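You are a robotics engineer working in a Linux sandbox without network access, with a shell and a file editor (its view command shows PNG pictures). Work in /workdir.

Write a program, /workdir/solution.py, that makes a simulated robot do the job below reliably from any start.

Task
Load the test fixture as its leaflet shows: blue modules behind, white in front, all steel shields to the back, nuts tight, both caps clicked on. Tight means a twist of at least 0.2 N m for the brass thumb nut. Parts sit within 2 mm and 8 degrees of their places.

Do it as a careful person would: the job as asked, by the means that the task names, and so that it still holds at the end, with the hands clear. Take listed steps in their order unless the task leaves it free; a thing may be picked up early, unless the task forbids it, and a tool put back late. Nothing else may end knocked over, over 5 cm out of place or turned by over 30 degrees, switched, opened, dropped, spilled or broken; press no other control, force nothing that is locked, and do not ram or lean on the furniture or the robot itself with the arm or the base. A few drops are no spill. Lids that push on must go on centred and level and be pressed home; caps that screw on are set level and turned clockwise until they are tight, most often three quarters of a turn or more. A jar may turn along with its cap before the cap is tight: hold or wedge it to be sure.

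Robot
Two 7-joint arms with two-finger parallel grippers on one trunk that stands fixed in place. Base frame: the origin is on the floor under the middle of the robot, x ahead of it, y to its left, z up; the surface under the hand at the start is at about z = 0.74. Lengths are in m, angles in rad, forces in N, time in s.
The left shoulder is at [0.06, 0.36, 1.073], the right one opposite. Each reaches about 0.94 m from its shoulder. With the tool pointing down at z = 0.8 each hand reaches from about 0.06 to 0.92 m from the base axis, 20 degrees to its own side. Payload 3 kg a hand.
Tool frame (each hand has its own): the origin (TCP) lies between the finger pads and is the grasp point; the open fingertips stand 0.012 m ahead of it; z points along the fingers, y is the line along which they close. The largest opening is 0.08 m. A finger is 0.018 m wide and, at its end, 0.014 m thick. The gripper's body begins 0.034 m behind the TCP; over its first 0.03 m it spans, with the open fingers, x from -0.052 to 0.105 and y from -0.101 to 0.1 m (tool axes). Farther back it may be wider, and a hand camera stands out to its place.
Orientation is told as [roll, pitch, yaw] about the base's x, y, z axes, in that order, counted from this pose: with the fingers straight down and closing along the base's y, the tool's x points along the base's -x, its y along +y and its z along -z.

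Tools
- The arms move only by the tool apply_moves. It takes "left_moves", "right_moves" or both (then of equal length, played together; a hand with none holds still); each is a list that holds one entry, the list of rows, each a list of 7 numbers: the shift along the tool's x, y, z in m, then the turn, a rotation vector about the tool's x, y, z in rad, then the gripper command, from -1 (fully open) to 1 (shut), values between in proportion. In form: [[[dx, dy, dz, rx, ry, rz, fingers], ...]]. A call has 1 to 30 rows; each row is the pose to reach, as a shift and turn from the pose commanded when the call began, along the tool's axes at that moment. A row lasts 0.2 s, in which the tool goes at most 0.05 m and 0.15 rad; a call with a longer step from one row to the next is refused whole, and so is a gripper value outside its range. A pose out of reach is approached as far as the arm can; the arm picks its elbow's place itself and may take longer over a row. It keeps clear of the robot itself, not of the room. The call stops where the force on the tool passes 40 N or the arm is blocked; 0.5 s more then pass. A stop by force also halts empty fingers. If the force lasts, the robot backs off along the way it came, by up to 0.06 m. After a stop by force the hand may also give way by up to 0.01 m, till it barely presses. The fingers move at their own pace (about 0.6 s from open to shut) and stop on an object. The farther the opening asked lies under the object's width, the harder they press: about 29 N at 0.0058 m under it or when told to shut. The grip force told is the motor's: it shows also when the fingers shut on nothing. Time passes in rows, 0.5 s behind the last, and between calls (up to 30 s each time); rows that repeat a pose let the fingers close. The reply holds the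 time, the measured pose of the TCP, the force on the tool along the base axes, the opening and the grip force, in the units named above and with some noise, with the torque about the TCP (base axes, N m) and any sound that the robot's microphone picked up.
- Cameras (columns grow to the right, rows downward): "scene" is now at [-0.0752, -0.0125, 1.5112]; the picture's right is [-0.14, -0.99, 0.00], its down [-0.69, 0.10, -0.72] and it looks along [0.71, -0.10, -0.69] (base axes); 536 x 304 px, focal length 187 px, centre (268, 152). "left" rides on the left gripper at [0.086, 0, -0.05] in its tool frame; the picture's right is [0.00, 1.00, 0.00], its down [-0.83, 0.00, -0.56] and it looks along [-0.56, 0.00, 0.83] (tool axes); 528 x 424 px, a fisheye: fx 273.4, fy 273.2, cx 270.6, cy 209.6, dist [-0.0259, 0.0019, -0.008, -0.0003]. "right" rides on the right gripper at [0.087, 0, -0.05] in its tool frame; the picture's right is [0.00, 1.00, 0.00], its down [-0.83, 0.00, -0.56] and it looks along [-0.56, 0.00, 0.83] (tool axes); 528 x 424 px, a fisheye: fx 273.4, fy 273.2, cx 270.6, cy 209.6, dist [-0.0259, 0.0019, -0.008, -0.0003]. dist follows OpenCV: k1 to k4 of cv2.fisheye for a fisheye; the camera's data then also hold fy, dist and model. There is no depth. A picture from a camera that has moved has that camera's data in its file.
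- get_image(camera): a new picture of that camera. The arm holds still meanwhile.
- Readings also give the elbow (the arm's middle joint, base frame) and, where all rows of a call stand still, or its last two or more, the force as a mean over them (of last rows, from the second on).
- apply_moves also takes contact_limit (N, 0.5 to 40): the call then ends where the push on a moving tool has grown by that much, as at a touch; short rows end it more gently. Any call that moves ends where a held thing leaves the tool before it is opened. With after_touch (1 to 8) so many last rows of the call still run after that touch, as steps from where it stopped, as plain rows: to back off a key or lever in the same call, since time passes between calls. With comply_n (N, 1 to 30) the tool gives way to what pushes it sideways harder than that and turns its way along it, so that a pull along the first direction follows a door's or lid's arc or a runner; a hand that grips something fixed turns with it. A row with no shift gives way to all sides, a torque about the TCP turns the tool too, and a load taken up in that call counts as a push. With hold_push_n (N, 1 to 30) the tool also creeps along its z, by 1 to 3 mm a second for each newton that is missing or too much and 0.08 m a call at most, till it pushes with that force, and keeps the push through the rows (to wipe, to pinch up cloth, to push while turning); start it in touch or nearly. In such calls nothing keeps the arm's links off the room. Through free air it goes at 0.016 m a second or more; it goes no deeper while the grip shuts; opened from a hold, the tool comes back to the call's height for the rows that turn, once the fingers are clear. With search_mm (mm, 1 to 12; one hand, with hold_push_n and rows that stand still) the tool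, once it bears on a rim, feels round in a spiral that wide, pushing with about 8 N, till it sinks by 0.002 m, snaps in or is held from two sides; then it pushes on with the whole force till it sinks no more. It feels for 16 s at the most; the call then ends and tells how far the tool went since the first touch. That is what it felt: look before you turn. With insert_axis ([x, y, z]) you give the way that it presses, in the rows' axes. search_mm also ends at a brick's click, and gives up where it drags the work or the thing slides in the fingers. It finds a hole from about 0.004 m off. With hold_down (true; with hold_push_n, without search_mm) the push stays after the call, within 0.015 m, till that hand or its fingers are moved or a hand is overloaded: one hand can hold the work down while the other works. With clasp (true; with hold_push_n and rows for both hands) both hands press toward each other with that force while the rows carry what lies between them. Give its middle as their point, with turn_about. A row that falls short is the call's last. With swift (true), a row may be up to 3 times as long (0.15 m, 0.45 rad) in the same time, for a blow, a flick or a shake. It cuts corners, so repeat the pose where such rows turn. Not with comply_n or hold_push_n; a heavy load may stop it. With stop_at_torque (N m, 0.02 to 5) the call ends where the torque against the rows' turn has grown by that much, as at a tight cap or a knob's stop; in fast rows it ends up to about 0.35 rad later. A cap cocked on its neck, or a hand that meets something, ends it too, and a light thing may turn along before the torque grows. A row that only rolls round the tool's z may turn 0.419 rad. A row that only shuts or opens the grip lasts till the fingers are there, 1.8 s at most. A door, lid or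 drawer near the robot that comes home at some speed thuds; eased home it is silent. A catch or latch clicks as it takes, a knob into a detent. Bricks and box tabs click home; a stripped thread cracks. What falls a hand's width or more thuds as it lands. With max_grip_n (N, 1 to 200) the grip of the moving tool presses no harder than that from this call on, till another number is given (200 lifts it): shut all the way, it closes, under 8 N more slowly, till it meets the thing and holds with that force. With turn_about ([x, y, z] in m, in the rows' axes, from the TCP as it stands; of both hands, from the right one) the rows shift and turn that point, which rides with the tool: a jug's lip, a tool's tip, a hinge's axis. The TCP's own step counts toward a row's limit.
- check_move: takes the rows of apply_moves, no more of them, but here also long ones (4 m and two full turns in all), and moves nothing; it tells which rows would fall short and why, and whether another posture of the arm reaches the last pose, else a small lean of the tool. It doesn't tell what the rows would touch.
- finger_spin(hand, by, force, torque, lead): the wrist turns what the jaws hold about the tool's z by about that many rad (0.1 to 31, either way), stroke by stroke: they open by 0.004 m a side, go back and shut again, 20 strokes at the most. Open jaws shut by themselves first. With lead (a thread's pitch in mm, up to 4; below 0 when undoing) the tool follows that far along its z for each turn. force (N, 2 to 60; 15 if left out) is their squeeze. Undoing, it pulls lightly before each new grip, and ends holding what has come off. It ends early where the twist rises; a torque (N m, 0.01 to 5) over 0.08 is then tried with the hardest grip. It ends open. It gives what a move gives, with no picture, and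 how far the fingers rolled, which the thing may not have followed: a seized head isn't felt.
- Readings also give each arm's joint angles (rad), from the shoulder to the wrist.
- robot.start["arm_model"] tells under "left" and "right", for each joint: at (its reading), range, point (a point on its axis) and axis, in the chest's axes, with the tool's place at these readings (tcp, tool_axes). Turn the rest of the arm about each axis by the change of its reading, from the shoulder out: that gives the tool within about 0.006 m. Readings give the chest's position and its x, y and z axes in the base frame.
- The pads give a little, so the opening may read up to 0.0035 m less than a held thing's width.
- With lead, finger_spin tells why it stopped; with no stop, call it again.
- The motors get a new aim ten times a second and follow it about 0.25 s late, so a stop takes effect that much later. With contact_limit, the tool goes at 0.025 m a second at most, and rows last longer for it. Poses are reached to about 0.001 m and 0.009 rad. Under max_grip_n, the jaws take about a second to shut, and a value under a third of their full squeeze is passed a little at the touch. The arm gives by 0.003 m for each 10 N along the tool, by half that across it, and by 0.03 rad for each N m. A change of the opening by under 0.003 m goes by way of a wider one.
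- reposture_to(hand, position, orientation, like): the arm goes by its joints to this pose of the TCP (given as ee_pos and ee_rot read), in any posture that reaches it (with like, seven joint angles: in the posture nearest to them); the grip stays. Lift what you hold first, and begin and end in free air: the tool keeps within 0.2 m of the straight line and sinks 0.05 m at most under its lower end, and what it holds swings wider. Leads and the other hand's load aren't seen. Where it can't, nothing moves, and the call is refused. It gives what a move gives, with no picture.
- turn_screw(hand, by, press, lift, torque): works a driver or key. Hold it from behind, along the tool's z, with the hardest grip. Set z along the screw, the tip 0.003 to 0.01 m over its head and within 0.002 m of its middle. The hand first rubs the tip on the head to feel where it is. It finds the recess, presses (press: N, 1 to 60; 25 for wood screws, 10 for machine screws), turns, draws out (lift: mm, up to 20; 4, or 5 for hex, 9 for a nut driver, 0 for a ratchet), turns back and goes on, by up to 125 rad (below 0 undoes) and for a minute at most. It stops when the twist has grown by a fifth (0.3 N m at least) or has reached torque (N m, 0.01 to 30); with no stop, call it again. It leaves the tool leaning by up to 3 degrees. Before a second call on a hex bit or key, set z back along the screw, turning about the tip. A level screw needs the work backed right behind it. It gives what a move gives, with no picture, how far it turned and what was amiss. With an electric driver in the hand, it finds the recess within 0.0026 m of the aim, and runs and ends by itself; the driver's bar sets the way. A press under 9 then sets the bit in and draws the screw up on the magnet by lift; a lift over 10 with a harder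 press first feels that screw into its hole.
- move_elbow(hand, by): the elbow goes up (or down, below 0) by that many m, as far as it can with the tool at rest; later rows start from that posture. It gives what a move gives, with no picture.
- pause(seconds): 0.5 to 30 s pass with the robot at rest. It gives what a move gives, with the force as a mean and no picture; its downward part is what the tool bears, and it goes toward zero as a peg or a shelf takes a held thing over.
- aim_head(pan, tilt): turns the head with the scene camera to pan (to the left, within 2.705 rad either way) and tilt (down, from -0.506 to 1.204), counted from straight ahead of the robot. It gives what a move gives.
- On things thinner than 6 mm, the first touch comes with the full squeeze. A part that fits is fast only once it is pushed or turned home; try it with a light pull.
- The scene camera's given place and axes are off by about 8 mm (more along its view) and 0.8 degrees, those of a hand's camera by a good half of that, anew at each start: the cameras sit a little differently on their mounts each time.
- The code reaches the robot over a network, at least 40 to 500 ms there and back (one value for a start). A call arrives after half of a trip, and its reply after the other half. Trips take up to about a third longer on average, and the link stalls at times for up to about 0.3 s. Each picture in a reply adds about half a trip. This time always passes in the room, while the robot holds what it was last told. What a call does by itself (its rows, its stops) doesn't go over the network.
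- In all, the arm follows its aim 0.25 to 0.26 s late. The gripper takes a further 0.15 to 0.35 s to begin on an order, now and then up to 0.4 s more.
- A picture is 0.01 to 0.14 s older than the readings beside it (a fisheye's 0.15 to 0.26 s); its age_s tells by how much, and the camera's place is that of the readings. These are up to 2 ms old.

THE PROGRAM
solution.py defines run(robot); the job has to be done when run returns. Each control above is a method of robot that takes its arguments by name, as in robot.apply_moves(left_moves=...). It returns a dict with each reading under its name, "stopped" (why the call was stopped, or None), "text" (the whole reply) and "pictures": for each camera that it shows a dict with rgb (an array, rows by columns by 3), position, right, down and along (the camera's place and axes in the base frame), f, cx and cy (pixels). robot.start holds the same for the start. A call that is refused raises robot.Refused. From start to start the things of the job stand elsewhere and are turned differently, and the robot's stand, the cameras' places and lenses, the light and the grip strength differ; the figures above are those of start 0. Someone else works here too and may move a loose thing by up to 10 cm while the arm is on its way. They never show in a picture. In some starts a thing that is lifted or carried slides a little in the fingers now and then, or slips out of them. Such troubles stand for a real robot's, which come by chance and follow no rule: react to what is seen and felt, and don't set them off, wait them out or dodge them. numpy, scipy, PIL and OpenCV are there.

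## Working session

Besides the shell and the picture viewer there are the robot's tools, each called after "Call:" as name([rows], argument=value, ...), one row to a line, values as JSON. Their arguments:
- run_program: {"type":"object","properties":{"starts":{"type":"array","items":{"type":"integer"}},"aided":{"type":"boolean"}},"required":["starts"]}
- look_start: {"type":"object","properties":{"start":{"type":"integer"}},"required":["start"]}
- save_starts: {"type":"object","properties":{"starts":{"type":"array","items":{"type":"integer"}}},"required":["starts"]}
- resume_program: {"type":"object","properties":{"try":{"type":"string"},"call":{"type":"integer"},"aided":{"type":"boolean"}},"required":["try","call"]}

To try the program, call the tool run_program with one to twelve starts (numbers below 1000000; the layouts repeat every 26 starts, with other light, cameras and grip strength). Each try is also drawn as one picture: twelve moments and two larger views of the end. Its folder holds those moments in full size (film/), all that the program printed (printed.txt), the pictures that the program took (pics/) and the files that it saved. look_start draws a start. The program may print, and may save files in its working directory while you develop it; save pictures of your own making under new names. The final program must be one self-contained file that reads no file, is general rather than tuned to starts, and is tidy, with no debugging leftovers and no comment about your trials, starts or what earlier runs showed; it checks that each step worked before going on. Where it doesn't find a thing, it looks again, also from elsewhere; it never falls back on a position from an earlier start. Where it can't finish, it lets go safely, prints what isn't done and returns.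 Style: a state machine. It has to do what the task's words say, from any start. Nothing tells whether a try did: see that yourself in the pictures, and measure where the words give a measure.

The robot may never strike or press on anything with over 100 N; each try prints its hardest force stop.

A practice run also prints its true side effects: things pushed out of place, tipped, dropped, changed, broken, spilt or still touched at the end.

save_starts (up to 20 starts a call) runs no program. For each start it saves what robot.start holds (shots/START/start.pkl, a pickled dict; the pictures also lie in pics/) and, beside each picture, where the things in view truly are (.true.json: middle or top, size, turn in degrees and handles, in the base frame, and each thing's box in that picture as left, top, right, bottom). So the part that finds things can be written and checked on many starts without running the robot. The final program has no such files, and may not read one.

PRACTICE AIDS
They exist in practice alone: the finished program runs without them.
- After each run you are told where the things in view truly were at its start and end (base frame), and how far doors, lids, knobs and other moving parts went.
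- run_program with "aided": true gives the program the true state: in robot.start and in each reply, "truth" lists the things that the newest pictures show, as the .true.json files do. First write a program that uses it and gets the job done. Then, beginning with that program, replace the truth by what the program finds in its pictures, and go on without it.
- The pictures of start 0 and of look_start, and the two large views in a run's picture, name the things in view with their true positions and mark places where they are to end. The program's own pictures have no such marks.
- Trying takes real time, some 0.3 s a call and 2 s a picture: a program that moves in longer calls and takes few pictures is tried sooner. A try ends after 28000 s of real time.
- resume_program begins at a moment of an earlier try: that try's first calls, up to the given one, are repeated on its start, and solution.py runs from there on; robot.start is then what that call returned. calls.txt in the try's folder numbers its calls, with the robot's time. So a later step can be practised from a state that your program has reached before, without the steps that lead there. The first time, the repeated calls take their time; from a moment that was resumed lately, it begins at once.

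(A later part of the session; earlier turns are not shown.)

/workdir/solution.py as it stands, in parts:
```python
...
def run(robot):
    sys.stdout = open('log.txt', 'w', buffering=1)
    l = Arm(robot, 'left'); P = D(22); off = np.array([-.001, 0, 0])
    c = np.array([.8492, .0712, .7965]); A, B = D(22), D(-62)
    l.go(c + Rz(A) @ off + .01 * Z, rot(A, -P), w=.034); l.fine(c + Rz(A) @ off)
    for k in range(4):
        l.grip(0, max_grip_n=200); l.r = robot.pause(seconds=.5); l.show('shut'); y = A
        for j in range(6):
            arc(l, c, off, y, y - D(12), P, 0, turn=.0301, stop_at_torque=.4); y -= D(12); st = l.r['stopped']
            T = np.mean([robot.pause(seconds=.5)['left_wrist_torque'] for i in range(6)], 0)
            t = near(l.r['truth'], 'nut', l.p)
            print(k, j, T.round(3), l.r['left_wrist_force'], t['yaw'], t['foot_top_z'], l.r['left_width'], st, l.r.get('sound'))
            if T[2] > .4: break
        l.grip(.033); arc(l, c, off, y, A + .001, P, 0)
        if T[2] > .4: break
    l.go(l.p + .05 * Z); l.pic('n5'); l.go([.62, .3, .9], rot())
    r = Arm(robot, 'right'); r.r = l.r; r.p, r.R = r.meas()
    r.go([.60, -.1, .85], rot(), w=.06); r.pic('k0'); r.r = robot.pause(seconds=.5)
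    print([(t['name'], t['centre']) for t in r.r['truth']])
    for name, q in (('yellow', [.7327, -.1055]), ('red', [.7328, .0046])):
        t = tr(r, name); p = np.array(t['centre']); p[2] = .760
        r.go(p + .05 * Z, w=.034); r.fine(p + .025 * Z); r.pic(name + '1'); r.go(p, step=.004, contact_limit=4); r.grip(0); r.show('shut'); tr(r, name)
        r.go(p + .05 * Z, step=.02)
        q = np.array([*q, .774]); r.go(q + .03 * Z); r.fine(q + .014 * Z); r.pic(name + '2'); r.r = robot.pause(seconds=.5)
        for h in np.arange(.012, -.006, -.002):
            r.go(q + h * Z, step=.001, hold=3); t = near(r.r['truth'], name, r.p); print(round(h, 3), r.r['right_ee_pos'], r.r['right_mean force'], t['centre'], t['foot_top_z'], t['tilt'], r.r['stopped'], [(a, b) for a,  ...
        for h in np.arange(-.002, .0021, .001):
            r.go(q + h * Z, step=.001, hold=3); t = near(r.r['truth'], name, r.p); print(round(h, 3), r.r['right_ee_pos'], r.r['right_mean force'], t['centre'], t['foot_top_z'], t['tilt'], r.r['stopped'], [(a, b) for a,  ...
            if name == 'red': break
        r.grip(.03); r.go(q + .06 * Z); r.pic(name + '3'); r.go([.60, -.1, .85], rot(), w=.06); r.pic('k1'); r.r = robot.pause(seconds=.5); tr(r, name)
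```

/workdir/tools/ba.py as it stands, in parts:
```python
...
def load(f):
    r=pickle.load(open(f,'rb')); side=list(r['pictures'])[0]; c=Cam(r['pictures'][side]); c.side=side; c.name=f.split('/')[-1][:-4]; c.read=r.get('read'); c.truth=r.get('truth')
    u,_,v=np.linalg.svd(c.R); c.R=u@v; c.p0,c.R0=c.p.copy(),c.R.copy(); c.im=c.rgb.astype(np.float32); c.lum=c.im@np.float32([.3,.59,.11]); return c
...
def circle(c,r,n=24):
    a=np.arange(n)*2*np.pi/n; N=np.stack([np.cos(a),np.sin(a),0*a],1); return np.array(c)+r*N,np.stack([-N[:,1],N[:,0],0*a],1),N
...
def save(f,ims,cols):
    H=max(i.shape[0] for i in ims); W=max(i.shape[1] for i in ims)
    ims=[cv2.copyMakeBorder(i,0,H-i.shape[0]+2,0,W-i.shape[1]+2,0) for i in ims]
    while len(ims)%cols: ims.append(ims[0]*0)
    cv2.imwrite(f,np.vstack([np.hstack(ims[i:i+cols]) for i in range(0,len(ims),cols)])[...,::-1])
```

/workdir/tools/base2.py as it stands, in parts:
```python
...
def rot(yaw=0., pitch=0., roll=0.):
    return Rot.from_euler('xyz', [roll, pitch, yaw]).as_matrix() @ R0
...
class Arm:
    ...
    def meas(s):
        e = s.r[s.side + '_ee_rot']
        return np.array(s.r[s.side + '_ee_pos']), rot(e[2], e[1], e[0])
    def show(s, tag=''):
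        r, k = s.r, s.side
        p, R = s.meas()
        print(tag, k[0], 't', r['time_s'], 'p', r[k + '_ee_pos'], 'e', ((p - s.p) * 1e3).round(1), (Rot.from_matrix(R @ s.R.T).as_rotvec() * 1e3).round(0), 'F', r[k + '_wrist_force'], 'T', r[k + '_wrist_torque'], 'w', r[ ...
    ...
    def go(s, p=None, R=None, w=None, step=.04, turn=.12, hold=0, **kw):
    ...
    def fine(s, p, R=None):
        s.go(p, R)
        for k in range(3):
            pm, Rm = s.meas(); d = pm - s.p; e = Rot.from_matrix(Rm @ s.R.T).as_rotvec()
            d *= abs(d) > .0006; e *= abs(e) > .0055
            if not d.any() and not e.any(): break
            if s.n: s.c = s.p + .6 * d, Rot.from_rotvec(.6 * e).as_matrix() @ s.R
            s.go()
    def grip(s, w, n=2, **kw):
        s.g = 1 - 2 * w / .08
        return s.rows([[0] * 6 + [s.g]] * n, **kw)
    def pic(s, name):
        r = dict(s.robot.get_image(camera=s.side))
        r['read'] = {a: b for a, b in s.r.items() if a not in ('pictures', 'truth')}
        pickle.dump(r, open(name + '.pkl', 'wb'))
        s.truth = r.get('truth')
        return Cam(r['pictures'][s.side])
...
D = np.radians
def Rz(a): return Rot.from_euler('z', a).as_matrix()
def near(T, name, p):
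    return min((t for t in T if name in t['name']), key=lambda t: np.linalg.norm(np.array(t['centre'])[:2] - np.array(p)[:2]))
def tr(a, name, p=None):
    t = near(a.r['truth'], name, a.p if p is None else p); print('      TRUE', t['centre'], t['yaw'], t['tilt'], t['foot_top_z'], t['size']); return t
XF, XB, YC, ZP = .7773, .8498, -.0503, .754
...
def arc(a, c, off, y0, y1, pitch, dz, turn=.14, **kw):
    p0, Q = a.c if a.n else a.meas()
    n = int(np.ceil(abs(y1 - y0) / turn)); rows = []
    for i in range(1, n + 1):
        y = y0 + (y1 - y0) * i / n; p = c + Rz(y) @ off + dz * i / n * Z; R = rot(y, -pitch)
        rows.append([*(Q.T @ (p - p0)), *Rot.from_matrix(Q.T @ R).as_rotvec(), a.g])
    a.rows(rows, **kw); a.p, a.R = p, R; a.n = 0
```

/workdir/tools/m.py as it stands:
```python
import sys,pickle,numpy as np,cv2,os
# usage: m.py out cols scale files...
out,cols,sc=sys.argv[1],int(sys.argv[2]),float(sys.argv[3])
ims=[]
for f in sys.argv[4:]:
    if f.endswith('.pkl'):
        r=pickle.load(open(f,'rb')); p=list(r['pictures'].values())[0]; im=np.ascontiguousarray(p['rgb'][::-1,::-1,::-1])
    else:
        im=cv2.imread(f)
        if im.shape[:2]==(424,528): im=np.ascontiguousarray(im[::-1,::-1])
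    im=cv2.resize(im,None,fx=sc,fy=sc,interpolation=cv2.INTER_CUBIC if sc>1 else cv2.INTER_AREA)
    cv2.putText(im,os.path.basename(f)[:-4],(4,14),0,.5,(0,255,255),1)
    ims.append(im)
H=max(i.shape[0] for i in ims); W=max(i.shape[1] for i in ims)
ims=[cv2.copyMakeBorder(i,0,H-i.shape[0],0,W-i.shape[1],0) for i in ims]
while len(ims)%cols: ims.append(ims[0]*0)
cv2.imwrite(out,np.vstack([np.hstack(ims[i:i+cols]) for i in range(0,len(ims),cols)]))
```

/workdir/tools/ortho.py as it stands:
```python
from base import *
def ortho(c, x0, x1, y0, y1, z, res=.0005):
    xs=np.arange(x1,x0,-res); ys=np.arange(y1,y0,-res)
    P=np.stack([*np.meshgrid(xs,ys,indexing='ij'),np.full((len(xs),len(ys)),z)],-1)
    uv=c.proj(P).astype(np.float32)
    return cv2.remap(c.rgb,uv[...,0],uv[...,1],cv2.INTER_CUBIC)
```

View /workdir/view/a.png

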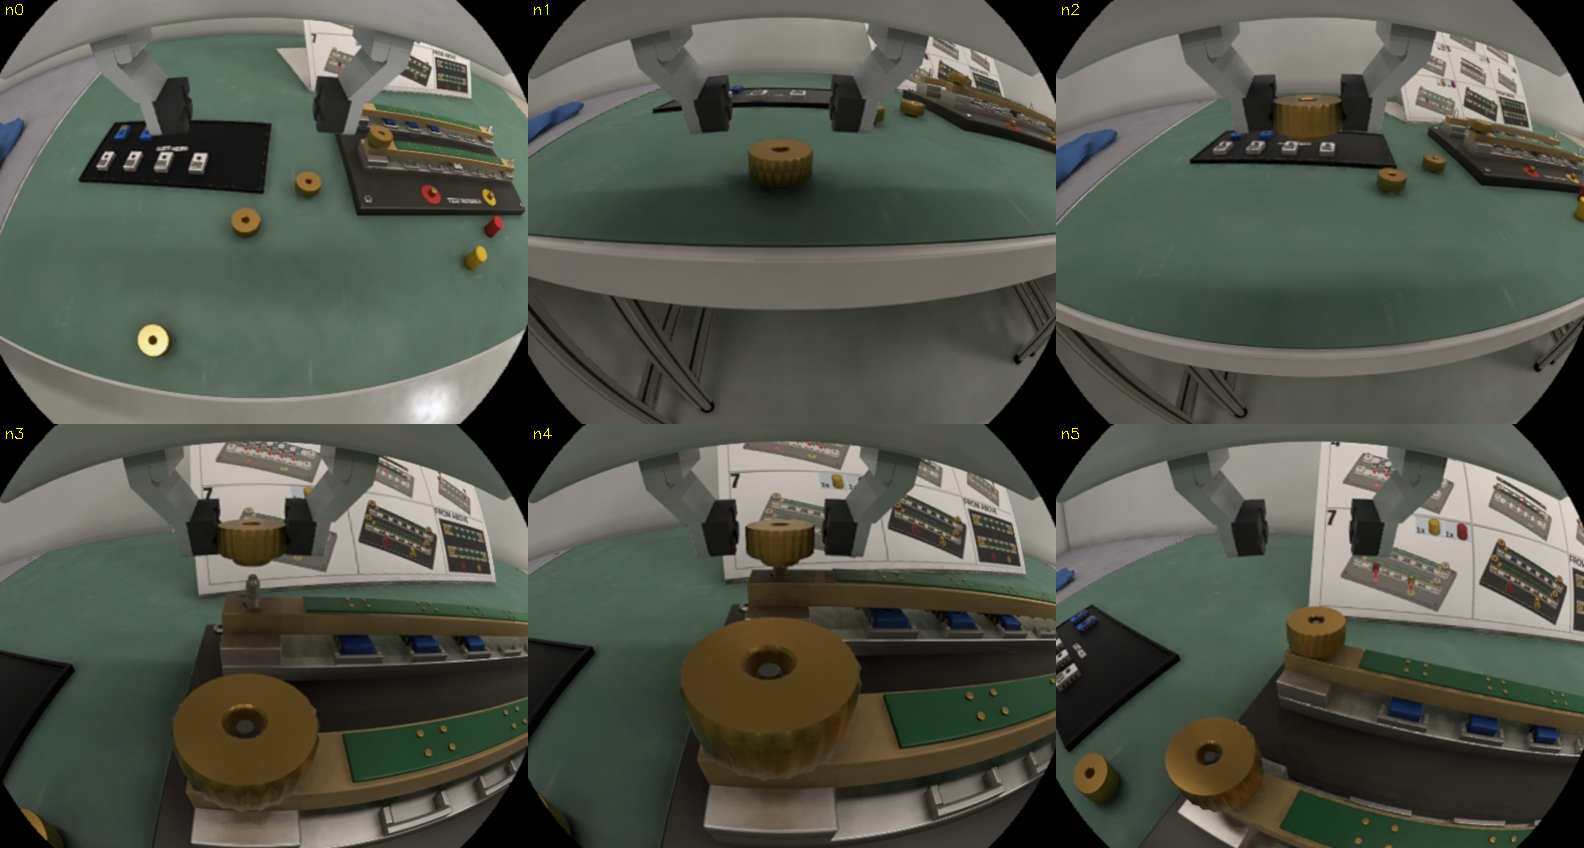

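```bash
cd /workdir; cat tools/base2.py > solution.py; cat >> solution.py <<'E'
def run(robot):
    sys.stdout = open('log.txt', 'w', buffering=1)
    l = Arm(robot, 'left'); P = D(22); off = np.array([-.002, 0, 0])
    c = np.array([.8492, .0712, .7965]); A, B = D(22), D(-62)
    l.go(c + Rz(A) @ off + .01 * Z, rot(A, -P), w=.034); l.fine(c + Rz(A) @ off)
    for g, turn, T in [(200, .14, .3), (200, .14, .3), (200, .14, .3), (200, .05, .3), (200, .05, .25), (21, .05, .25), (21, .05, .3), (21, .14, .3), (21, .1, .35), (21, .1, .4), (200, .1, .4)]:
        l.grip(0, max_grip_n=g); T0 = l.r['left_wrist_torque'][2]; w0 = l.r['left_width']
        arc(l, c, off, A, B, P, 0, turn=turn, stop_at_torque=T); st = l.r['stopped']; y = l.r['left_ee_rot'][2]
        t = near(l.r['truth'], 'nut', l.p)
        print(g, turn, T, 'T0', T0, w0, 'turned', round(np.degrees(A - y)), l.r['left_wrist_torque'], l.r['left_wrist_force'], t['yaw'], t['foot_top_z'], l.r['left_width'], st, [(a, b) for a, b in l.r.items() if 'sound' in a or 'hear' in a])
        l.grip(.033); arc(l, c, off, l.r['left_ee_rot'][2], A + .001, P, 0)
    l.go(l.p + .05 * Z); l.pic('n5'); l.go([.62, .3, .9], rot())
    r = Arm(robot, 'right'); r.r = l.r; r.p, r.R = r.meas()
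    r.go([.60, -.1, .85], rot(), w=.06); r.pic('k0'); r.r = robot.pause(seconds=.5)
    print([(t['name'], t['centre']) for t in r.r['truth']])
    for name, q in (('yellow', [.7327, -.1055]), ('red', [.7328, .0046])):
        r.go([.70, -.2, .82], rot(D(100)), w=.06); r.pic('k1'); r.r = robot.pause(seconds=.5)
        t = tr(r, name); p = np.array(t['centre']); p[2] = .760
        r.go(p + .05 * Z, rot(), w=.034); r.fine(p + .025 * Z); r.pic(name + '1'); r.go(p, step=.004, contact_limit=4); r.grip(0); r.show('shut')
        r.go(p + .05 * Z, step=.02)
        q = np.array([*q, .774]); r.go(q + .03 * Z); r.fine(q + .014 * Z); r.pic(name + '2'); r.r = robot.pause(seconds=.5)
        def rep(h):
            t = [t for t in r.r['truth'] if name in t['name']]
            print(round(h, 3), r.r['right_ee_pos'], r.r['right_mean force'], [(t['centre'], t['foot_top_z'], t['tilt']) for t in t], r.r['stopped'], [(a, b) for a, b in r.r.items() if 'sound' in a or 'hear' in a])
        for h in np.arange(.012, -.006, -.002):
            r.go(q + h * Z, step=.001, hold=3); rep(h)
        for h in np.arange(-.002, .0021, .001):
            r.go(q + h * Z, step=.001, hold=3); rep(h)
            if name == 'red': break
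        r.grip(.03); r.go(q + .06 * Z); r.pic(name + '3')
E
```

```text
(no output)
```

Call:
resume_program(try="015_start1", call=411, aided=true)

```text
start 1: the program crashed; ended at 1024 s after 55 calls; force stops 1, the hardest at 40 N; side effects: none; picture: runs/017_start1/film.png
truly, at the start (base frame, m): nest bar middle [0.901, -0.251, 0.749], turned -91.0 degrees; contact bar middle [0.743, -0.383, 0.746], turned -98.0 degrees; blue sensor module middle [0.841, 0.377, 0.748], turned -96.0 degrees; blue sensor module middle [0.837, 0.336, 0.748], turned -96.0 degrees; blue sensor module middle [0.832, 0.296, 0.748], turned -96.0 degrees; blue sensor module middle [0.828, 0.255, 0.748], turned -96.0 degrees; blue sensor module middle [0.824, 0.214, 0.748], turned -96.0 degrees; nest bar middle [0.828, -0.371, 0.749], turned -93.0 degrees; contact bar middle [0.676, -0.282, 0.746], turned -94.0 degrees; white sensor module middle [0.789, 0.382, 0.748], turned 84.0 degrees; white sensor module middle [0.785, 0.342, 0.748], turned 84.0 degrees; white sensor module middle [0.781, 0.301, 0.748], turned 84.0 degrees; white sensor module middle [0.776, 0.26, 0.748], turned 84.0 degrees; white sensor module middle [0.772, 0.219, 0.748], turned 84.0 degrees; brass thumb nut middle [0.592, 0.275, 0.747], turned -94.0 degrees; brass thumb nut middle [0.656, 0.146, 0.747], turned -55.0 degrees
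truly, at the end (base frame, m): nest bar middle [0.777, -0.05, 0.763], turned -90.0 degrees; contact bar middle [0.848, -0.05, 0.777], turned -90.0 degrees; blue sensor module middle [0.841, 0.377, 0.748], turned -96.0 degrees; blue sensor module middle [0.837, 0.336, 0.748], turned -96.0 degrees; blue sensor module middle [0.849, -0.05, 0.766], turned -90.0 degrees; blue sensor module middle [0.849, -0.012, 0.766], turned -90.0 degrees; blue sensor module middle [0.849, 0.026, 0.766], turned -89.0 degrees; nest bar middle [0.849, -0.05, 0.763], turned -90.0 degrees; contact bar middle [0.777, -0.05, 0.777], turned -90.0 degrees; white sensor module middle [0.789, 0.382, 0.748], turned 84.0 degrees; white sensor module middle [0.785, 0.342, 0.748], turned 84.0 degrees; white sensor module middle [0.781, 0.301, 0.748], turned 84.0 degrees; white sensor module middle [0.776, 0.26, 0.748], turned 84.0 degrees; white sensor module middle [0.777, -0.05, 0.766], turned -90.0 degrees; brass thumb nut middle [0.849, 0.071, 0.789], turned 107.0 degrees; brass thumb nut middle [0.777, 0.071, 0.789], turned 50.0 degrees
Traceback (most recent call last):
  File "solution.py", line 121, in run
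    t = tr(r, name); p = np.array(t['centre']); p[2] = .760
  File "solution.py", line 93, in tr
    t = near(a.r['truth'], name, a.p if p is None else p); print('      TRUE', t['centre'], t['yaw'], t['tilt'], t['foot_top_z'], t['size']); return t
  File "solution.py", line 91, in near
    return min((t for t in T if name in t['name']), key=lambda t: np.linalg.norm(np.array(t['centre'])[:2] - np.array(p)[:2]))
ValueError: min() iterable argument is empty
```

```bash
cd /workdir; d=runs/$(ls runs | tail -1); cut -c1-260 $d/log.txt; python3 tools/m.py view/a.png 3 1 $d/red?.pkl $d/yellow?.pkl
```

```text
200 0.14 0.3 T0 0.02 0.0252 turned 84 [0.11, -0.09, 0.06] [-2.2, -0.5, 3.4] 108.0 [0.781, 0.796] 0.025 None []
200 0.14 0.3 T0 0.0 0.0254 turned 60 [-0.08, -0.14, 0.26] [1.4, 0.2, -0.4] 108.0 [0.781, 0.796] 0.0245 stopped in row 10 (left hand): the torque grew by the amount asked; the commanded pose is now the measured one []
200 0.14 0.3 T0 0.08 0.025 turned 84 [-0.03, 0.08, 0.1] [-0.3, -1.2, 3.1] 107.0 [0.781, 0.796] 0.025 None []
200 0.05 0.3 T0 -0.07 0.0248 turned 23 [0.33, 0.08, 0.06] [-0.2, 2.1, 0.9] 107.0 [0.781, 0.796] 0.0241 stopped in row 10 (left hand): the torque grew by the amount asked; the commanded pose is now the measured one []
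200 0.05 0.25 T0 -0.09 0.025 turned 23 [-0.26, 0.03, -0.18] [-0.7, 2.4, 0.5] 106.0 [0.781, 0.796] 0.0243 stopped in row 10 (left hand): the torque grew by the amount asked; the commanded pose is now the measured one []
21 0.05 0.25 T0 -0.02 0.0252 turned 84 [0.0, 0.12, 0.05] [-5.4, -0.6, 3.6] 107.0 [0.781, 0.796] 0.0251 None []
21 0.05 0.3 T0 -0.04 0.0253 turned 84 [0.05, 0.01, 0.06] [-1.5, 0.4, 2.8] 106.0 [0.781, 0.796] 0.0253 None []
21 0.14 0.3 T0 0.05 0.0254 turned 84 [-0.04, 0.03, -0.09] [0.9, -0.3, 2.9] 107.0 [0.781, 0.796] 0.0253 None []
21 0.1 0.35 T0 0.11 0.0254 turned 13 [0.1, 0.02, 0.02] [1.3, 0.4, 0.4] 107.0 [0.781, 0.796] 0.0253 stopped in row 4 (left hand): the force on the tool passed its limit at 40 N (the readings are from after the stop); the commanded pose is now the measured one [
21 0.1 0.4 T0 -0.01 0.0251 turned 84 [-0.01, -0.02, 0.03] [1.0, -2.6, 1.2] 107.0 [0.781, 0.796] 0.0249 None []
200 0.1 0.4 T0 0.02 0.0249 turned 84 [-0.04, -0.04, 0.12] [-0.6, -1.6, 2.8] 107.0 [0.781, 0.796] 0.0249 None []
[('nest bar', [0.777, -0.05, 0.763]), ('contact bar', [0.848, -0.05, 0.777]), ('blue sensor module', [0.841, 0.377, 0.748]), ('blue sensor module', [0.837, 0.336, 0.748]), ('blue sensor module', [0.849, -0.05, 0.766]), ('blue sensor module', [0.849, -0.012, 0.Traceback (most recent call last):
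  File "/workdir/tools/m.py", line 7, in <module>
    r=pickle.load(open(f,'rb')); p=list(r['pictures'].values())[0]; im=np.ascontiguousarray(p['rgb'][::-1,::-1,::-1])
                  ~~~~^^^^^^^^
FileNotFoundError: [Errno 2] No such file or directory: 'runs/017_start1/red?.pkl'
```

```bash
cd /workdir; python3 - <<'E'
import sys; sys.path.insert(0,'tools')
from ba import *
ims=[]
for f in ['runs/013_start1/done.pkl','runs/015_start1/n1.pkl','runs/015_start1/n2.pkl','runs/014_start1/n2.pkl']:
    c=load(f); im=c.rgb[::-1,::-1][40:170,90:440]; im=(255*(im/255.)**.55).astype(np.uint8); ims.append(cv2.resize(im,None,fx=3,fy=3,interpolation=cv2.INTER_CUBIC))
save('view/a.png',ims,2)
E
```

```text
(no output)
```

View /workdir/view/a.png

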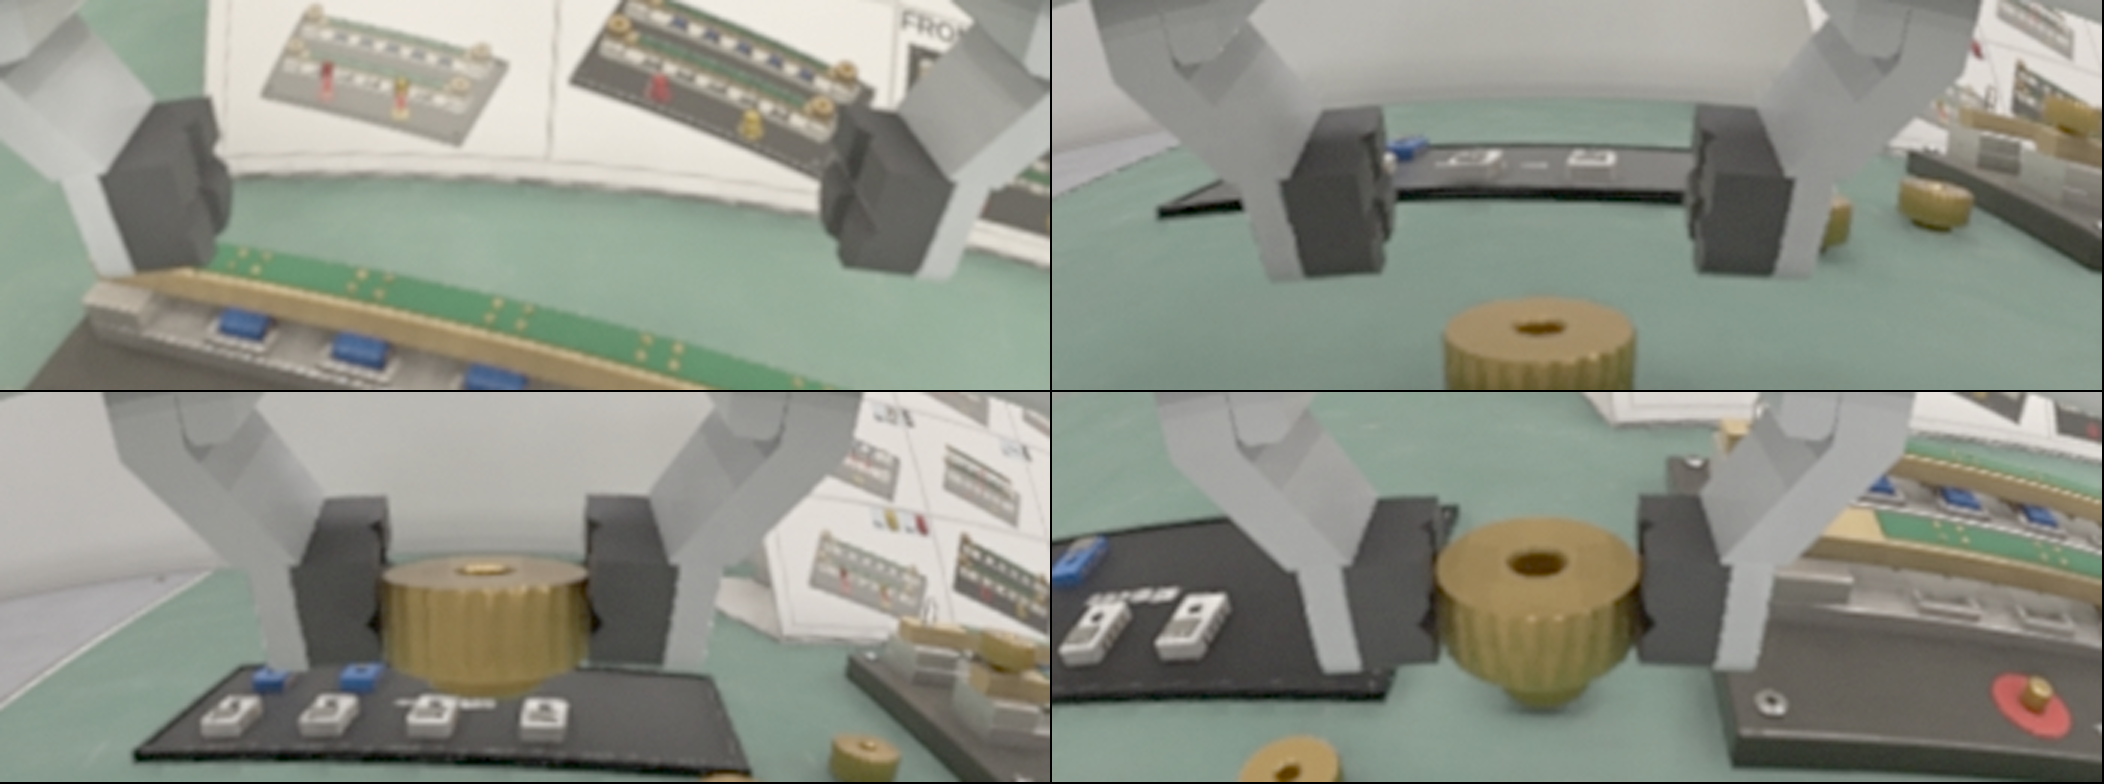

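```bash
cd /workdir; cat tools/base2.py > solution.py; cat >> solution.py <<'E'
def run(robot):
    sys.stdout = open('log.txt', 'w', buffering=1)
    l = Arm(robot, 'left'); P = D(20); off = np.array([-.001, 0, 0])
    c = np.array([.8492, .0712, .7995]); A, B = D(22), D(-62)
    l.go(c + Rz(A) @ off + .01 * Z, rot(A, -P), w=.034); l.fine(c + Rz(A) @ off)
    for g, turn, T in [(21, .14, .3), (21, .14, .3), (21, .14, .3), (21, .05, .3), (21, .05, .25), (21, .05, .2), (200, .05, .3), (200, .14, .3), (200, .1, .35), (200, .1, .4), (200, .1, .4)]:
        l.grip(0, max_grip_n=g); T0 = l.r['left_wrist_torque'][2]; w0 = l.r['left_width']; F0 = l.r['left_wrist_force']
        arc(l, c, off, A, B, P, 0, turn=turn, stop_at_torque=T); st = l.r['stopped']; y = l.r['left_ee_rot'][2]
        t = near(l.r['truth'], 'nut', l.p)
        print(g, turn, T, 'T0', T0, w0, F0, 'turned', round(np.degrees(A - y)), l.r['left_wrist_torque'], l.r['left_wrist_force'], t['yaw'], l.r['left_width'], st, [(a, b) for a, b in l.r.items() if 'sound' in a or 'hear' in a])
        l.grip(.033); arc(l, c, off, l.r['left_ee_rot'][2], A + .001, P, 0)
    l.go(l.p + .05 * Z); l.pic('n5'); l.go([.62, .3, .9], rot())
    r = Arm(robot, 'right'); r.r = l.r; r.p, r.R = r.meas()
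    r.go([.66, -.1, .86], rot(), w=.08); cam = r.pic('k0'); im = cam.rgb.astype(float); r.r = robot.pause(seconds=.5)
E
```

```text
(no output)
```

Call:
resume_program(try="015_start1", call=411, aided=true)

```text
start 1: the program ran to its end; ended at 1030 s after 54 calls; force stops 0; side effects: none; picture: runs/018_start1/film.png
truly, at the start (base frame, m): nest bar middle [0.901, -0.251, 0.749], turned -91.0 degrees; contact bar middle [0.743, -0.383, 0.746], turned -98.0 degrees; blue sensor module middle [0.841, 0.377, 0.748], turned -96.0 degrees; blue sensor module middle [0.837, 0.336, 0.748], turned -96.0 degrees; blue sensor module middle [0.832, 0.296, 0.748], turned -96.0 degrees; blue sensor module middle [0.828, 0.255, 0.748], turned -96.0 degrees; blue sensor module middle [0.824, 0.214, 0.748], turned -96.0 degrees; nest bar middle [0.828, -0.371, 0.749], turned -93.0 degrees; contact bar middle [0.676, -0.282, 0.746], turned -94.0 degrees; white sensor module middle [0.789, 0.382, 0.748], turned 84.0 degrees; white sensor module middle [0.785, 0.342, 0.748], turned 84.0 degrees; white sensor module middle [0.781, 0.301, 0.748], turned 84.0 degrees; white sensor module middle [0.776, 0.26, 0.748], turned 84.0 degrees; white sensor module middle [0.772, 0.219, 0.748], turned 84.0 degrees; brass thumb nut middle [0.592, 0.275, 0.747], turned -94.0 degrees; brass thumb nut middle [0.656, 0.146, 0.747], turned -55.0 degrees
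truly, at the end (base frame, m): nest bar middle [0.777, -0.05, 0.763], turned -90.0 degrees; contact bar middle [0.848, -0.05, 0.777], turned -90.0 degrees; blue sensor module middle [0.841, 0.377, 0.748], turned -96.0 degrees; blue sensor module middle [0.837, 0.336, 0.748], turned -96.0 degrees; blue sensor module middle [0.849, -0.05, 0.766], turned -90.0 degrees; blue sensor module middle [0.849, -0.012, 0.766], turned -90.0 degrees; blue sensor module middle [0.849, 0.026, 0.766], turned -89.0 degrees; nest bar middle [0.849, -0.05, 0.763], turned -90.0 degrees; contact bar middle [0.777, -0.05, 0.777], turned -90.0 degrees; white sensor module middle [0.789, 0.382, 0.748], turned 84.0 degrees; white sensor module middle [0.785, 0.342, 0.748], turned 84.0 degrees; white sensor module middle [0.781, 0.301, 0.748], turned 84.0 degrees; white sensor module middle [0.776, 0.26, 0.748], turned 84.0 degrees; white sensor module middle [0.777, -0.05, 0.766], turned -90.0 degrees; brass thumb nut middle [0.849, 0.071, 0.789], turned 116.0 degrees; brass thumb nut middle [0.777, 0.071, 0.789], turned 50.0 degrees
```

```bash
cd /workdir; d=runs/$(ls runs | tail -1); cut -c1-260 $d/log.txt; python3 tools/m.py view/a.png 1 1.5 $d/k0.pkl; grep -ho '"name": "[a-z]* coding cap"[^}]*}' shots/1/pics/*.true.json
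```

```text
21 0.14 0.3 T0 0.02 0.0252 [0.7, 0.6, -0.8] turned 84 [-0.02, 0.04, -0.28] [-3.0, -2.3, 0.4] 116.0 0.0244 None []
21 0.14 0.3 T0 0.0 0.0252 [-1.1, -2.3, 1.4] turned 84 [0.07, -0.13, -0.17] [1.1, 2.6, -3.1] 116.0 0.0242 None []
21 0.14 0.3 T0 -0.05 0.0256 [0.0, 3.1, 1.2] turned 84 [0.03, -0.03, -0.08] [0.7, 3.4, 1.1] 116.0 0.0242 None []
21 0.05 0.3 T0 0.0 0.0252 [-6.3, 3.7, 0.5] turned 84 [-0.05, 0.03, 0.08] [-1.5, -0.3, -0.2] 116.0 0.0245 None []
21 0.05 0.25 T0 -0.12 0.0252 [1.8, 0.1, -0.1] turned 84 [-0.03, -0.06, -0.14] [-5.6, -1.7, 1.1] 116.0 0.0241 None []
21 0.05 0.2 T0 -0.01 0.0255 [1.0, -0.1, -0.7] turned 14 [0.1, 0.04, 0.19] [-0.1, -0.5, 0.7] 116.0 0.0246 stopped in row 7 (left hand): the torque grew by the amount asked; the commanded pose is now the measured one []
200 0.05 0.3 T0 0.15 0.025 [-1.8, 2.5, -0.2] turned 15 [-0.06, -0.02, -0.25] [0.0, -0.5, -0.8] 116.0 0.0242 stopped in row 7 (left hand): the torque grew by the amount asked; the commanded pose is now the measured one []
200 0.14 0.3 T0 -0.07 0.0251 [1.8, 0.1, 0.3] turned 84 [-0.15, 0.15, -0.34] [0.3, -0.9, 1.2] 116.0 0.0244 None []
200 0.1 0.35 T0 -0.08 0.0252 [-3.6, 1.9, -0.1] turned 84 [0.02, -0.04, -0.11] [-0.3, -2.9, -0.6] 116.0 0.0243 None []
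200 0.1 0.4 T0 -0.19 0.0249 [-0.4, 1.3, 0.2] turned 84 [-0.01, 0.04, 0.16] [1.1, 0.7, 0.4] 116.0 0.0242 None []
200 0.1 0.4 T0 0.09 0.0252 [-4.3, 3.6, 2.3] turned 84 [0.0, 0.2, -0.12] [-0.8, 4.4, -0.1] 116.0 0.0242 None []
```

```bash
cd /workdir; cat tools/base2.py > solution.py; cat >> solution.py <<'E'
def run(robot):
    sys.stdout = open('log.txt', 'w', buffering=1)
    l = Arm(robot, 'left'); A, B = D(22), D(-62)
    for P, off, c in [(D(20), np.array([-.001, 0, 0]), np.array([.8492, .0712, .7985])), (0, np.zeros(3), np.array([.777, .0712, .797]))]:
        l.go(c + Rz(A) @ off + .03 * Z, rot(A, -P), w=.034); l.fine(c + Rz(A) @ off)
        l.grip(0, max_grip_n=200); y = A
        for j in range(20):
            y -= D(3); l.go(c + Rz(y) @ off, rot(y, -P))
            t = near(l.r['truth'], 'nut', l.p)
            print(round(np.degrees(l.r['left_ee_rot'][2]), 1), t['yaw'], l.r['left_wrist_torque'], l.r['left_wrist_force'], l.r['left_width'], l.r['left_grip_force'], l.r['stopped'] or '')
        l.grip(.034); l.go(l.p + .04 * Z)
E
```

```text
(no output)
```

Call:
resume_program(try="015_start1", call=411, aided=true)

```text
start 1: the program ran to its end; ended at 956 s after 53 calls; force stops 0; side effects: none; picture: runs/019_start1/film.png
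truly, at the start (base frame, m): nest bar middle [0.901, -0.251, 0.749], turned -91.0 degrees; contact bar middle [0.743, -0.383, 0.746], turned -98.0 degrees; blue sensor module middle [0.841, 0.377, 0.748], turned -96.0 degrees; blue sensor module middle [0.837, 0.336, 0.748], turned -96.0 degrees; blue sensor module middle [0.832, 0.296, 0.748], turned -96.0 degrees; blue sensor module middle [0.828, 0.255, 0.748], turned -96.0 degrees; blue sensor module middle [0.824, 0.214, 0.748], turned -96.0 degrees; nest bar middle [0.828, -0.371, 0.749], turned -93.0 degrees; contact bar middle [0.676, -0.282, 0.746], turned -94.0 degrees; white sensor module middle [0.789, 0.382, 0.748], turned 84.0 degrees; white sensor module middle [0.785, 0.342, 0.748], turned 84.0 degrees; white sensor module middle [0.781, 0.301, 0.748], turned 84.0 degrees; white sensor module middle [0.776, 0.26, 0.748], turned 84.0 degrees; white sensor module middle [0.772, 0.219, 0.748], turned 84.0 degrees; brass thumb nut middle [0.592, 0.275, 0.747], turned -94.0 degrees; brass thumb nut middle [0.656, 0.146, 0.747], turned -55.0 degrees
truly, at the end (base frame, m): nest bar middle [0.777, -0.05, 0.763], turned -90.0 degrees; contact bar middle [0.848, -0.05, 0.777], turned -90.0 degrees; blue sensor module middle [0.841, 0.377, 0.748], turned -96.0 degrees; blue sensor module middle [0.837, 0.336, 0.748], turned -96.0 degrees; blue sensor module middle [0.849, -0.05, 0.766], turned -90.0 degrees; blue sensor module middle [0.849, -0.012, 0.766], turned -90.0 degrees; blue sensor module middle [0.849, 0.026, 0.766], turned -89.0 degrees; nest bar middle [0.849, -0.05, 0.763], turned -90.0 degrees; contact bar middle [0.777, -0.05, 0.777], turned -90.0 degrees; white sensor module middle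 [0.789, 0.382, 0.748], turned 84.0 degrees; white sensor module middle [0.785, 0.342, 0.748], turned 84.0 degrees; white sensor module middle [0.781, 0.301, 0.748], turned 84.0 degrees; white sensor module middle [0.776, 0.26, 0.748], turned 84.0 degrees; white sensor module middle [0.777, -0.05, 0.766], turned -90.0 degrees; brass thumb nut middle [0.849, 0.071, 0.789], turned 116.0 degrees; brass thumb nut middle [0.777, 0.071, 0.789], turned 42.0 degrees
```

```bash
cd /workdir; d=runs/$(ls runs | tail -1); cut -c1-260 $d/log.txt
```

```text
19.1 116.0 [0.09, 0.04, 0.13] [-0.9, 0.4, 0.1] 0.0248 36.6 
16.0 116.0 [-0.27, -0.09, -0.19] [-0.7, 0.3, -0.6] 0.0248 36.8 
13.0 116.0 [-0.14, -0.08, -0.28] [-2.6, 1.1, 0.4] 0.0245 37.1 
10.3 116.0 [0.05, 0.05, 0.18] [0.4, -1.6, -0.3] 0.0243 37.3 
7.7 116.0 [0.08, 0.02, 0.36] [1.5, -2.2, -0.8] 0.0243 37.2 
4.9 116.0 [-0.03, -0.04, 0.47] [2.1, -1.1, -0.4] 0.0243 36.9 
0.6 116.0 [-0.25, 0.07, 0.13] [0.3, -0.5, 1.1] 0.025 37.3 
-2.1 116.0 [0.02, -0.05, 0.35] [0.7, 2.1, -0.2] 0.0251 36.7 
-5.0 116.0 [0.16, -0.05, 0.26] [-1.6, 1.2, 0.8] 0.0249 37.3 
-8.5 116.0 [0.17, -0.01, 0.19] [-0.7, -0.1, -1.4] 0.0249 37.3 
-11.0 116.0 [0.01, -0.03, 0.25] [-0.6, -0.2, -3.1] 0.025 36.5 
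-14.4 116.0 [-0.03, 0.02, 0.12] [-0.5, -2.2, -3.2] 0.025 37.1 
-17.4 116.0 [0.01, 0.01, 0.12] [0.5, -0.3, -3.8] 0.0251 37.2 
-20.2 116.0 [0.06, -0.04, 0.05] [-1.8, 0.6, -1.4] 0.0245 37.0 
-23.6 116.0 [-0.08, -0.01, -0.03] [-0.8, -0.4, -1.0] 0.0245 36.6 
-26.2 116.0 [-0.03, -0.01, 0.22] [-1.1, -1.9, 0.0] 0.0241 36.8 
-28.7 116.0 [-0.08, 0.0, 0.43] [2.2, -0.5, -0.1] 0.0241 36.9 
-31.5 116.0 [-0.14, 0.1, 0.23] [-0.8, 0.5, -0.1] 0.0241 37.2 
-34.9 116.0 [0.11, -0.11, 0.39] [-0.2, 1.9, 0.0] 0.0244 37.2 
-37.8 116.0 [0.04, -0.06, 0.32] [1.6, 3.3, -0.2] 0.0247 37.1 
18.5 50.0 [-0.02, -0.06, -0.03] [1.0, -2.5, -0.2] 0.0247 36.9 
16.0 50.0 [0.04, 0.09, -0.02] [2.3, -2.1, 0.3] 0.0244 37.7 
13.4 50.0 [-0.07, -0.07, 0.26] [-0.6, -3.0, 1.8] 0.0244 36.5 
10.7 48.0 [0.01, 0.01, 0.38] [2.5, -2.8, 0.1] 0.0244 36.9 
7.5 46.0 [-0.02, 0.05, 0.4] [1.9, -3.9, 2.6] 0.0244 37.0 
4.8 44.0 [0.12, 0.0, 0.37] [5.1, -5.0, 0.4] 0.0244 37.4 
1.4 44.0 [0.0, 0.04, 0.34] [3.8, -5.2, 0.6] 0.0244 36.6 
-1.6 43.0 [-0.05, 0.0, 0.33] [1.7, -3.5, 2.1] 0.0248 37.3 
-5.0 43.0 [-0.07, 0.07, 0.31] [-3.1, -1.4, 3.3] 0.0251 37.2 
-7.7 43.0 [-0.02, 0.0, 0.29] [0.5, -3.0, 2.9] 0.0249 36.8 
-11.1 43.0 [-0.12, -0.02, 0.24] [-0.5, -2.4, 1.7] 0.025 36.7 
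-14.3 43.0 [0.09, 0.05, 0.14] [0.7, -3.1, 2.9] 0.0249 37.4 
-17.0 43.0 [-0.09, 0.02, 0.14] [-0.9, -2.5, 2.6] 0.025 36.8 
-20.1 43.0 [-0.1, 0.0, 0.08] [0.3, -2.6, 2.4] 0.0245 37.0 
-23.3 43.0 [-0.09, 0.02, -0.04] [0.4, -3.0, 0.5] 0.0244 36.7 
-26.4 43.0 [-0.03, -0.07, -0.04] [-1.0, -2.4, 1.6] 0.0243 37.1 
-28.9 43.0 [0.06, 0.03, 0.11] [-4.4, -1.7, 3.0] 0.0242 37.0 
-31.5 43.0 [0.06, -0.08, 0.39] [-2.0, -3.2, 0.6] 0.0242 37.1 
-34.5 42.0 [0.03, -0.12, 0.36] [-1.4, -2.5, 1.3] 0.0244 37.0 
-37.6 42.0 [-0.1, 0.0, 0.4] [0.6, -4.1, 0.1] 0.0247 37.4 
```

```bash
cd /workdir; python3 - <<'E'
import sys; sys.path.insert(0,'tools')
from ba import *
c=load('runs/018_start1/k0.pkl')
o=ortho(c,.6,.78,-.2,.05,.763,.0003)
for x in np.arange(.6,.78,.02):
    for y in np.arange(-.2,.05,.02):
        cv2.circle(o,(int((.05-y)/.0003),int((.78-x)/.0003)),2,(0,255,255),-1); cv2.putText(o,'%.2f %.2f'%(x,y),(int((.05-y)/.0003),int((.78-x)/.0003)),0,.3,(255,255,255))
save('view/a.png',[o],1)
E
```

```text
(no output)
```

View /workdir/view/a.png

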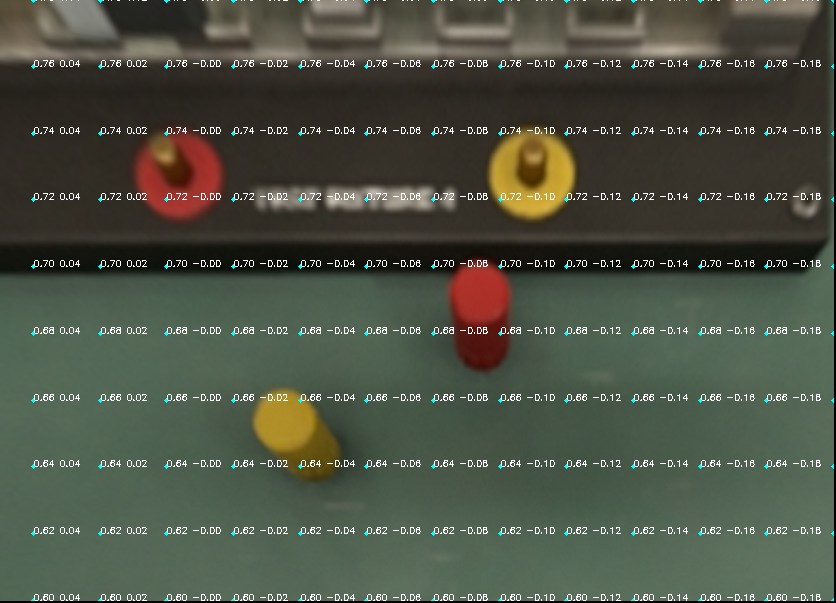

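```bash
cd /workdir; cat tools/base2.py > solution.py; cat >> solution.py <<'E'
def extra(r): return {a: b for a, b in r.items() if not a.startswith(('left', 'right', 'chest', 'head', 'text', 'pict', 'truth', 'time'))and b}
def run(robot):
    sys.stdout = open('log.txt', 'w', buffering=1)
    l = Arm(robot, 'left'); l.go([.62, .3, .9], rot())
    r = Arm(robot, 'right'); r.r = l.r; r.p, r.R = r.meas()
    for name, p, q in (('yellow', [.654, -.031, .763], [.7327, -.1055]), ('red', [.6915, -.0895, .763], [.7328, .0046])):
        p = np.array(p)
        r.go(p + .05 * Z, rot(D(90)), w=.034); r.fine(p + .025 * Z); r.go(p + .004 * Z, step=.004); r.grip(0); r.grip(.034); r.go(p + .03 * Z)
        r.go(R=rot(), w=.034); r.fine(p + .025 * Z); r.pic(name + '1'); r.go(p, step=.004, contact_limit=4); r.grip(0); r.show('shut')
        r.go(p + .05 * Z, step=.02)
        q = np.array([*q, .777]); r.go(q + .035 * Z); r.fine(q + .02 * Z); r.pic(name + '2'); r.r = robot.pause(seconds=.5)
        def rep(h): print(round(h, 3), r.r['right_ee_pos'], r.r.get('right_mean force'), extra(r.r))
        for h in [*np.arange(.016, .005, -.002), *np.arange(.005, -.0051, -.001)]:
            r.go(q + h * Z, step=.001, hold=3); rep(h)
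        r.pic(name + '3')
        for h in np.arange(-.002, .0031, .001):
            r.go(q + h * Z, step=.001, hold=3); rep(h)
            if name == 'red': break
        r.grip(.03); r.go(q + .03 * Z); r.pic(name + '4')
    for at, X, P, A, B in (([.7, .207], .8492, D(12), D(70), D(-45)), ([.745, .147], .777, 0, D(150), D(-80))):
        r.go([.68, .1, .88], rot(D(35), -D(25)), w=.04); r.pic('x'); r.r = robot.pause(seconds=.5)
        t = tr(r, 'nut', at); p = np.array(t['centre']); p[2] = .7575
        r.fine(p + .025 * Z); r.go(p, step=.004); r.grip(0); r.go(p + .08 * Z); p = np.array([.65, -.1, .7575]); r.go(p + .08 * Z); r.fine(p + .005 * Z); r.go(p, step=.002); r.grip(.036)
        r.go(p + .03 * Z, rot(0, -P)); r.pic('x'); r.r = robot.pause(seconds=.5); t = tr(r, 'nut', p); p[:2] = t['centre'][:2]
        tip = .012 * np.cos(P) + .009 * np.sin(P); p[2] = .7435 + tip
        r.fine(p + .02 * Z); r.go(p, step=.004); r.grip(0); r.go(p + .08 * Z)
        c = np.array([X, YC - .122, .785 + tip]); off = np.zeros(3)
        r.go(c + .04 * Z); r.fine(c + .017 * Z); r.go(c + .0052 * Z, step=.001); r.show('set'); r.grip(.034); r.go(c); tr(r, 'nut')
        arc(r, c, off, 0, A, P, 0); done = 0
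        for k in range(40):
            r.grip(0, max_grip_n=21); arc(r, c, off, A, B, P, 0, stop_at_torque=.1); st = r.r['stopped']; y = r.r['right_ee_rot'][2]
            t = near(r.r['truth'], 'nut', r.p); print(k, round(np.degrees(y)), t['yaw'], t['foot_top_z'], r.r['right_wrist_torque'], r.r['right_wrist_force'], (st or '')[:60])
            if st:
                for j in range(26):
                    y -= D(3); r.go(c, rot(y, -P)); t = near(r.r['truth'], 'nut', r.p)
                    print('   ', round(np.degrees(r.r['right_ee_rot'][2]), 1), t['yaw'], r.r['right_wrist_torque'], r.r['right_wrist_force'], r.r['right_width'], extra(r.r) or '')
                    done += r.r['right_wrist_torque'][2] > .15
                    if y < B or (j > 9 and not done): break
            r.grip(.033); arc(r, c, off, y, A + .001, P, 0)
            if done: break
        r.grip(.034, max_grip_n=200); r.go(c + .05 * Z)
E
```

```text
(no output)
```

Call:
resume_program(try="015_start1", call=411, aided=true)

```text
start 1: the program crashed; ended at 1384 s after 332 calls; force stops 26, the hardest at 72 N; side effects: tf bar front is still touched; picture: runs/020_start1/film.png
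truly, at the start (base frame, m): nest bar middle [0.901, -0.251, 0.749], turned -91.0 degrees; contact bar middle [0.743, -0.383, 0.746], turned -98.0 degrees; blue sensor module middle [0.841, 0.377, 0.748], turned -96.0 degrees; blue sensor module middle [0.837, 0.336, 0.748], turned -96.0 degrees; blue sensor module middle [0.832, 0.296, 0.748], turned -96.0 degrees; blue sensor module middle [0.828, 0.255, 0.748], turned -96.0 degrees; blue sensor module middle [0.824, 0.214, 0.748], turned -96.0 degrees; nest bar middle [0.828, -0.371, 0.749], turned -93.0 degrees; contact bar middle [0.676, -0.282, 0.746], turned -94.0 degrees; white sensor module middle [0.789, 0.382, 0.748], turned 84.0 degrees; white sensor module middle [0.785, 0.342, 0.748], turned 84.0 degrees; white sensor module middle [0.781, 0.301, 0.748], turned 84.0 degrees; white sensor module middle [0.776, 0.26, 0.748], turned 84.0 degrees; white sensor module middle [0.772, 0.219, 0.748], turned 84.0 degrees; brass thumb nut middle [0.592, 0.275, 0.747], turned -94.0 degrees; brass thumb nut middle [0.656, 0.146, 0.747], turned -55.0 degrees
truly, at the end (base frame, m): nest bar middle [0.777, -0.05, 0.763], turned -90.0 degrees; contact bar middle [0.848, -0.05, 0.777], turned -90.0 degrees; blue sensor module middle [0.841, 0.377, 0.748], turned -96.0 degrees; blue sensor module middle [0.837, 0.336, 0.748], turned -96.0 degrees; blue sensor module middle [0.849, -0.05, 0.766], turned -90.0 degrees; blue sensor module middle [0.849, -0.012, 0.766], turned -90.0 degrees; blue sensor module middle [0.849, 0.026, 0.766], turned -90.0 degrees; nest bar middle [0.849, -0.05, 0.763], turned -90.0 degrees; contact bar middle [0.777, -0.05, 0.777], turned -90.0 degrees; white sensor module middle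 [0.789, 0.382, 0.748], turned 84.0 degrees; white sensor module middle [0.785, 0.342, 0.748], turned 84.0 degrees; white sensor module middle [0.781, 0.301, 0.748], turned 84.0 degrees; white sensor module middle [0.776, 0.26, 0.748], turned 84.0 degrees; white sensor module middle [0.777, -0.05, 0.766], turned -90.0 degrees; brass thumb nut middle [0.849, 0.071, 0.789], turned 130.0 degrees; brass thumb nut middle [0.777, 0.071, 0.789], turned 42.0 degrees
Traceback (most recent call last):
  File "solution.py", line 134, in run
    r.grip(0, max_grip_n=21); arc(r, c, off, A, B, P, 0, stop_at_torque=.1); st = r.r['stopped']; y = r.r['right_ee_rot'][2]
                              ~~~^^^^^^^^^^^^^^^^^^^^^^^^^^^^^^^^^^^^^^^^^^
  File "solution.py", line 103, in arc
    a.rows(rows, **kw); a.p, a.R = p, R; a.n = 0
    ~~~~~~^^^^^^^^^^^^
  File "solution.py", line 47, in rows
    s.r = s.robot.apply_moves(**{s.side + '_moves': [[[float(x) for x in r] for r in rows]]}, **kw)
          ~~~~~~~~~~~~~~~~~~~^^^^^^^^^^^^^^^^^^^^^^^^^^^^^^^^^^^^^^^^^^^^^^^^^^^^^^^^^^^^^^^^^^^^^^
Refused: row 1 steps farther than a row can; nothing moved
```

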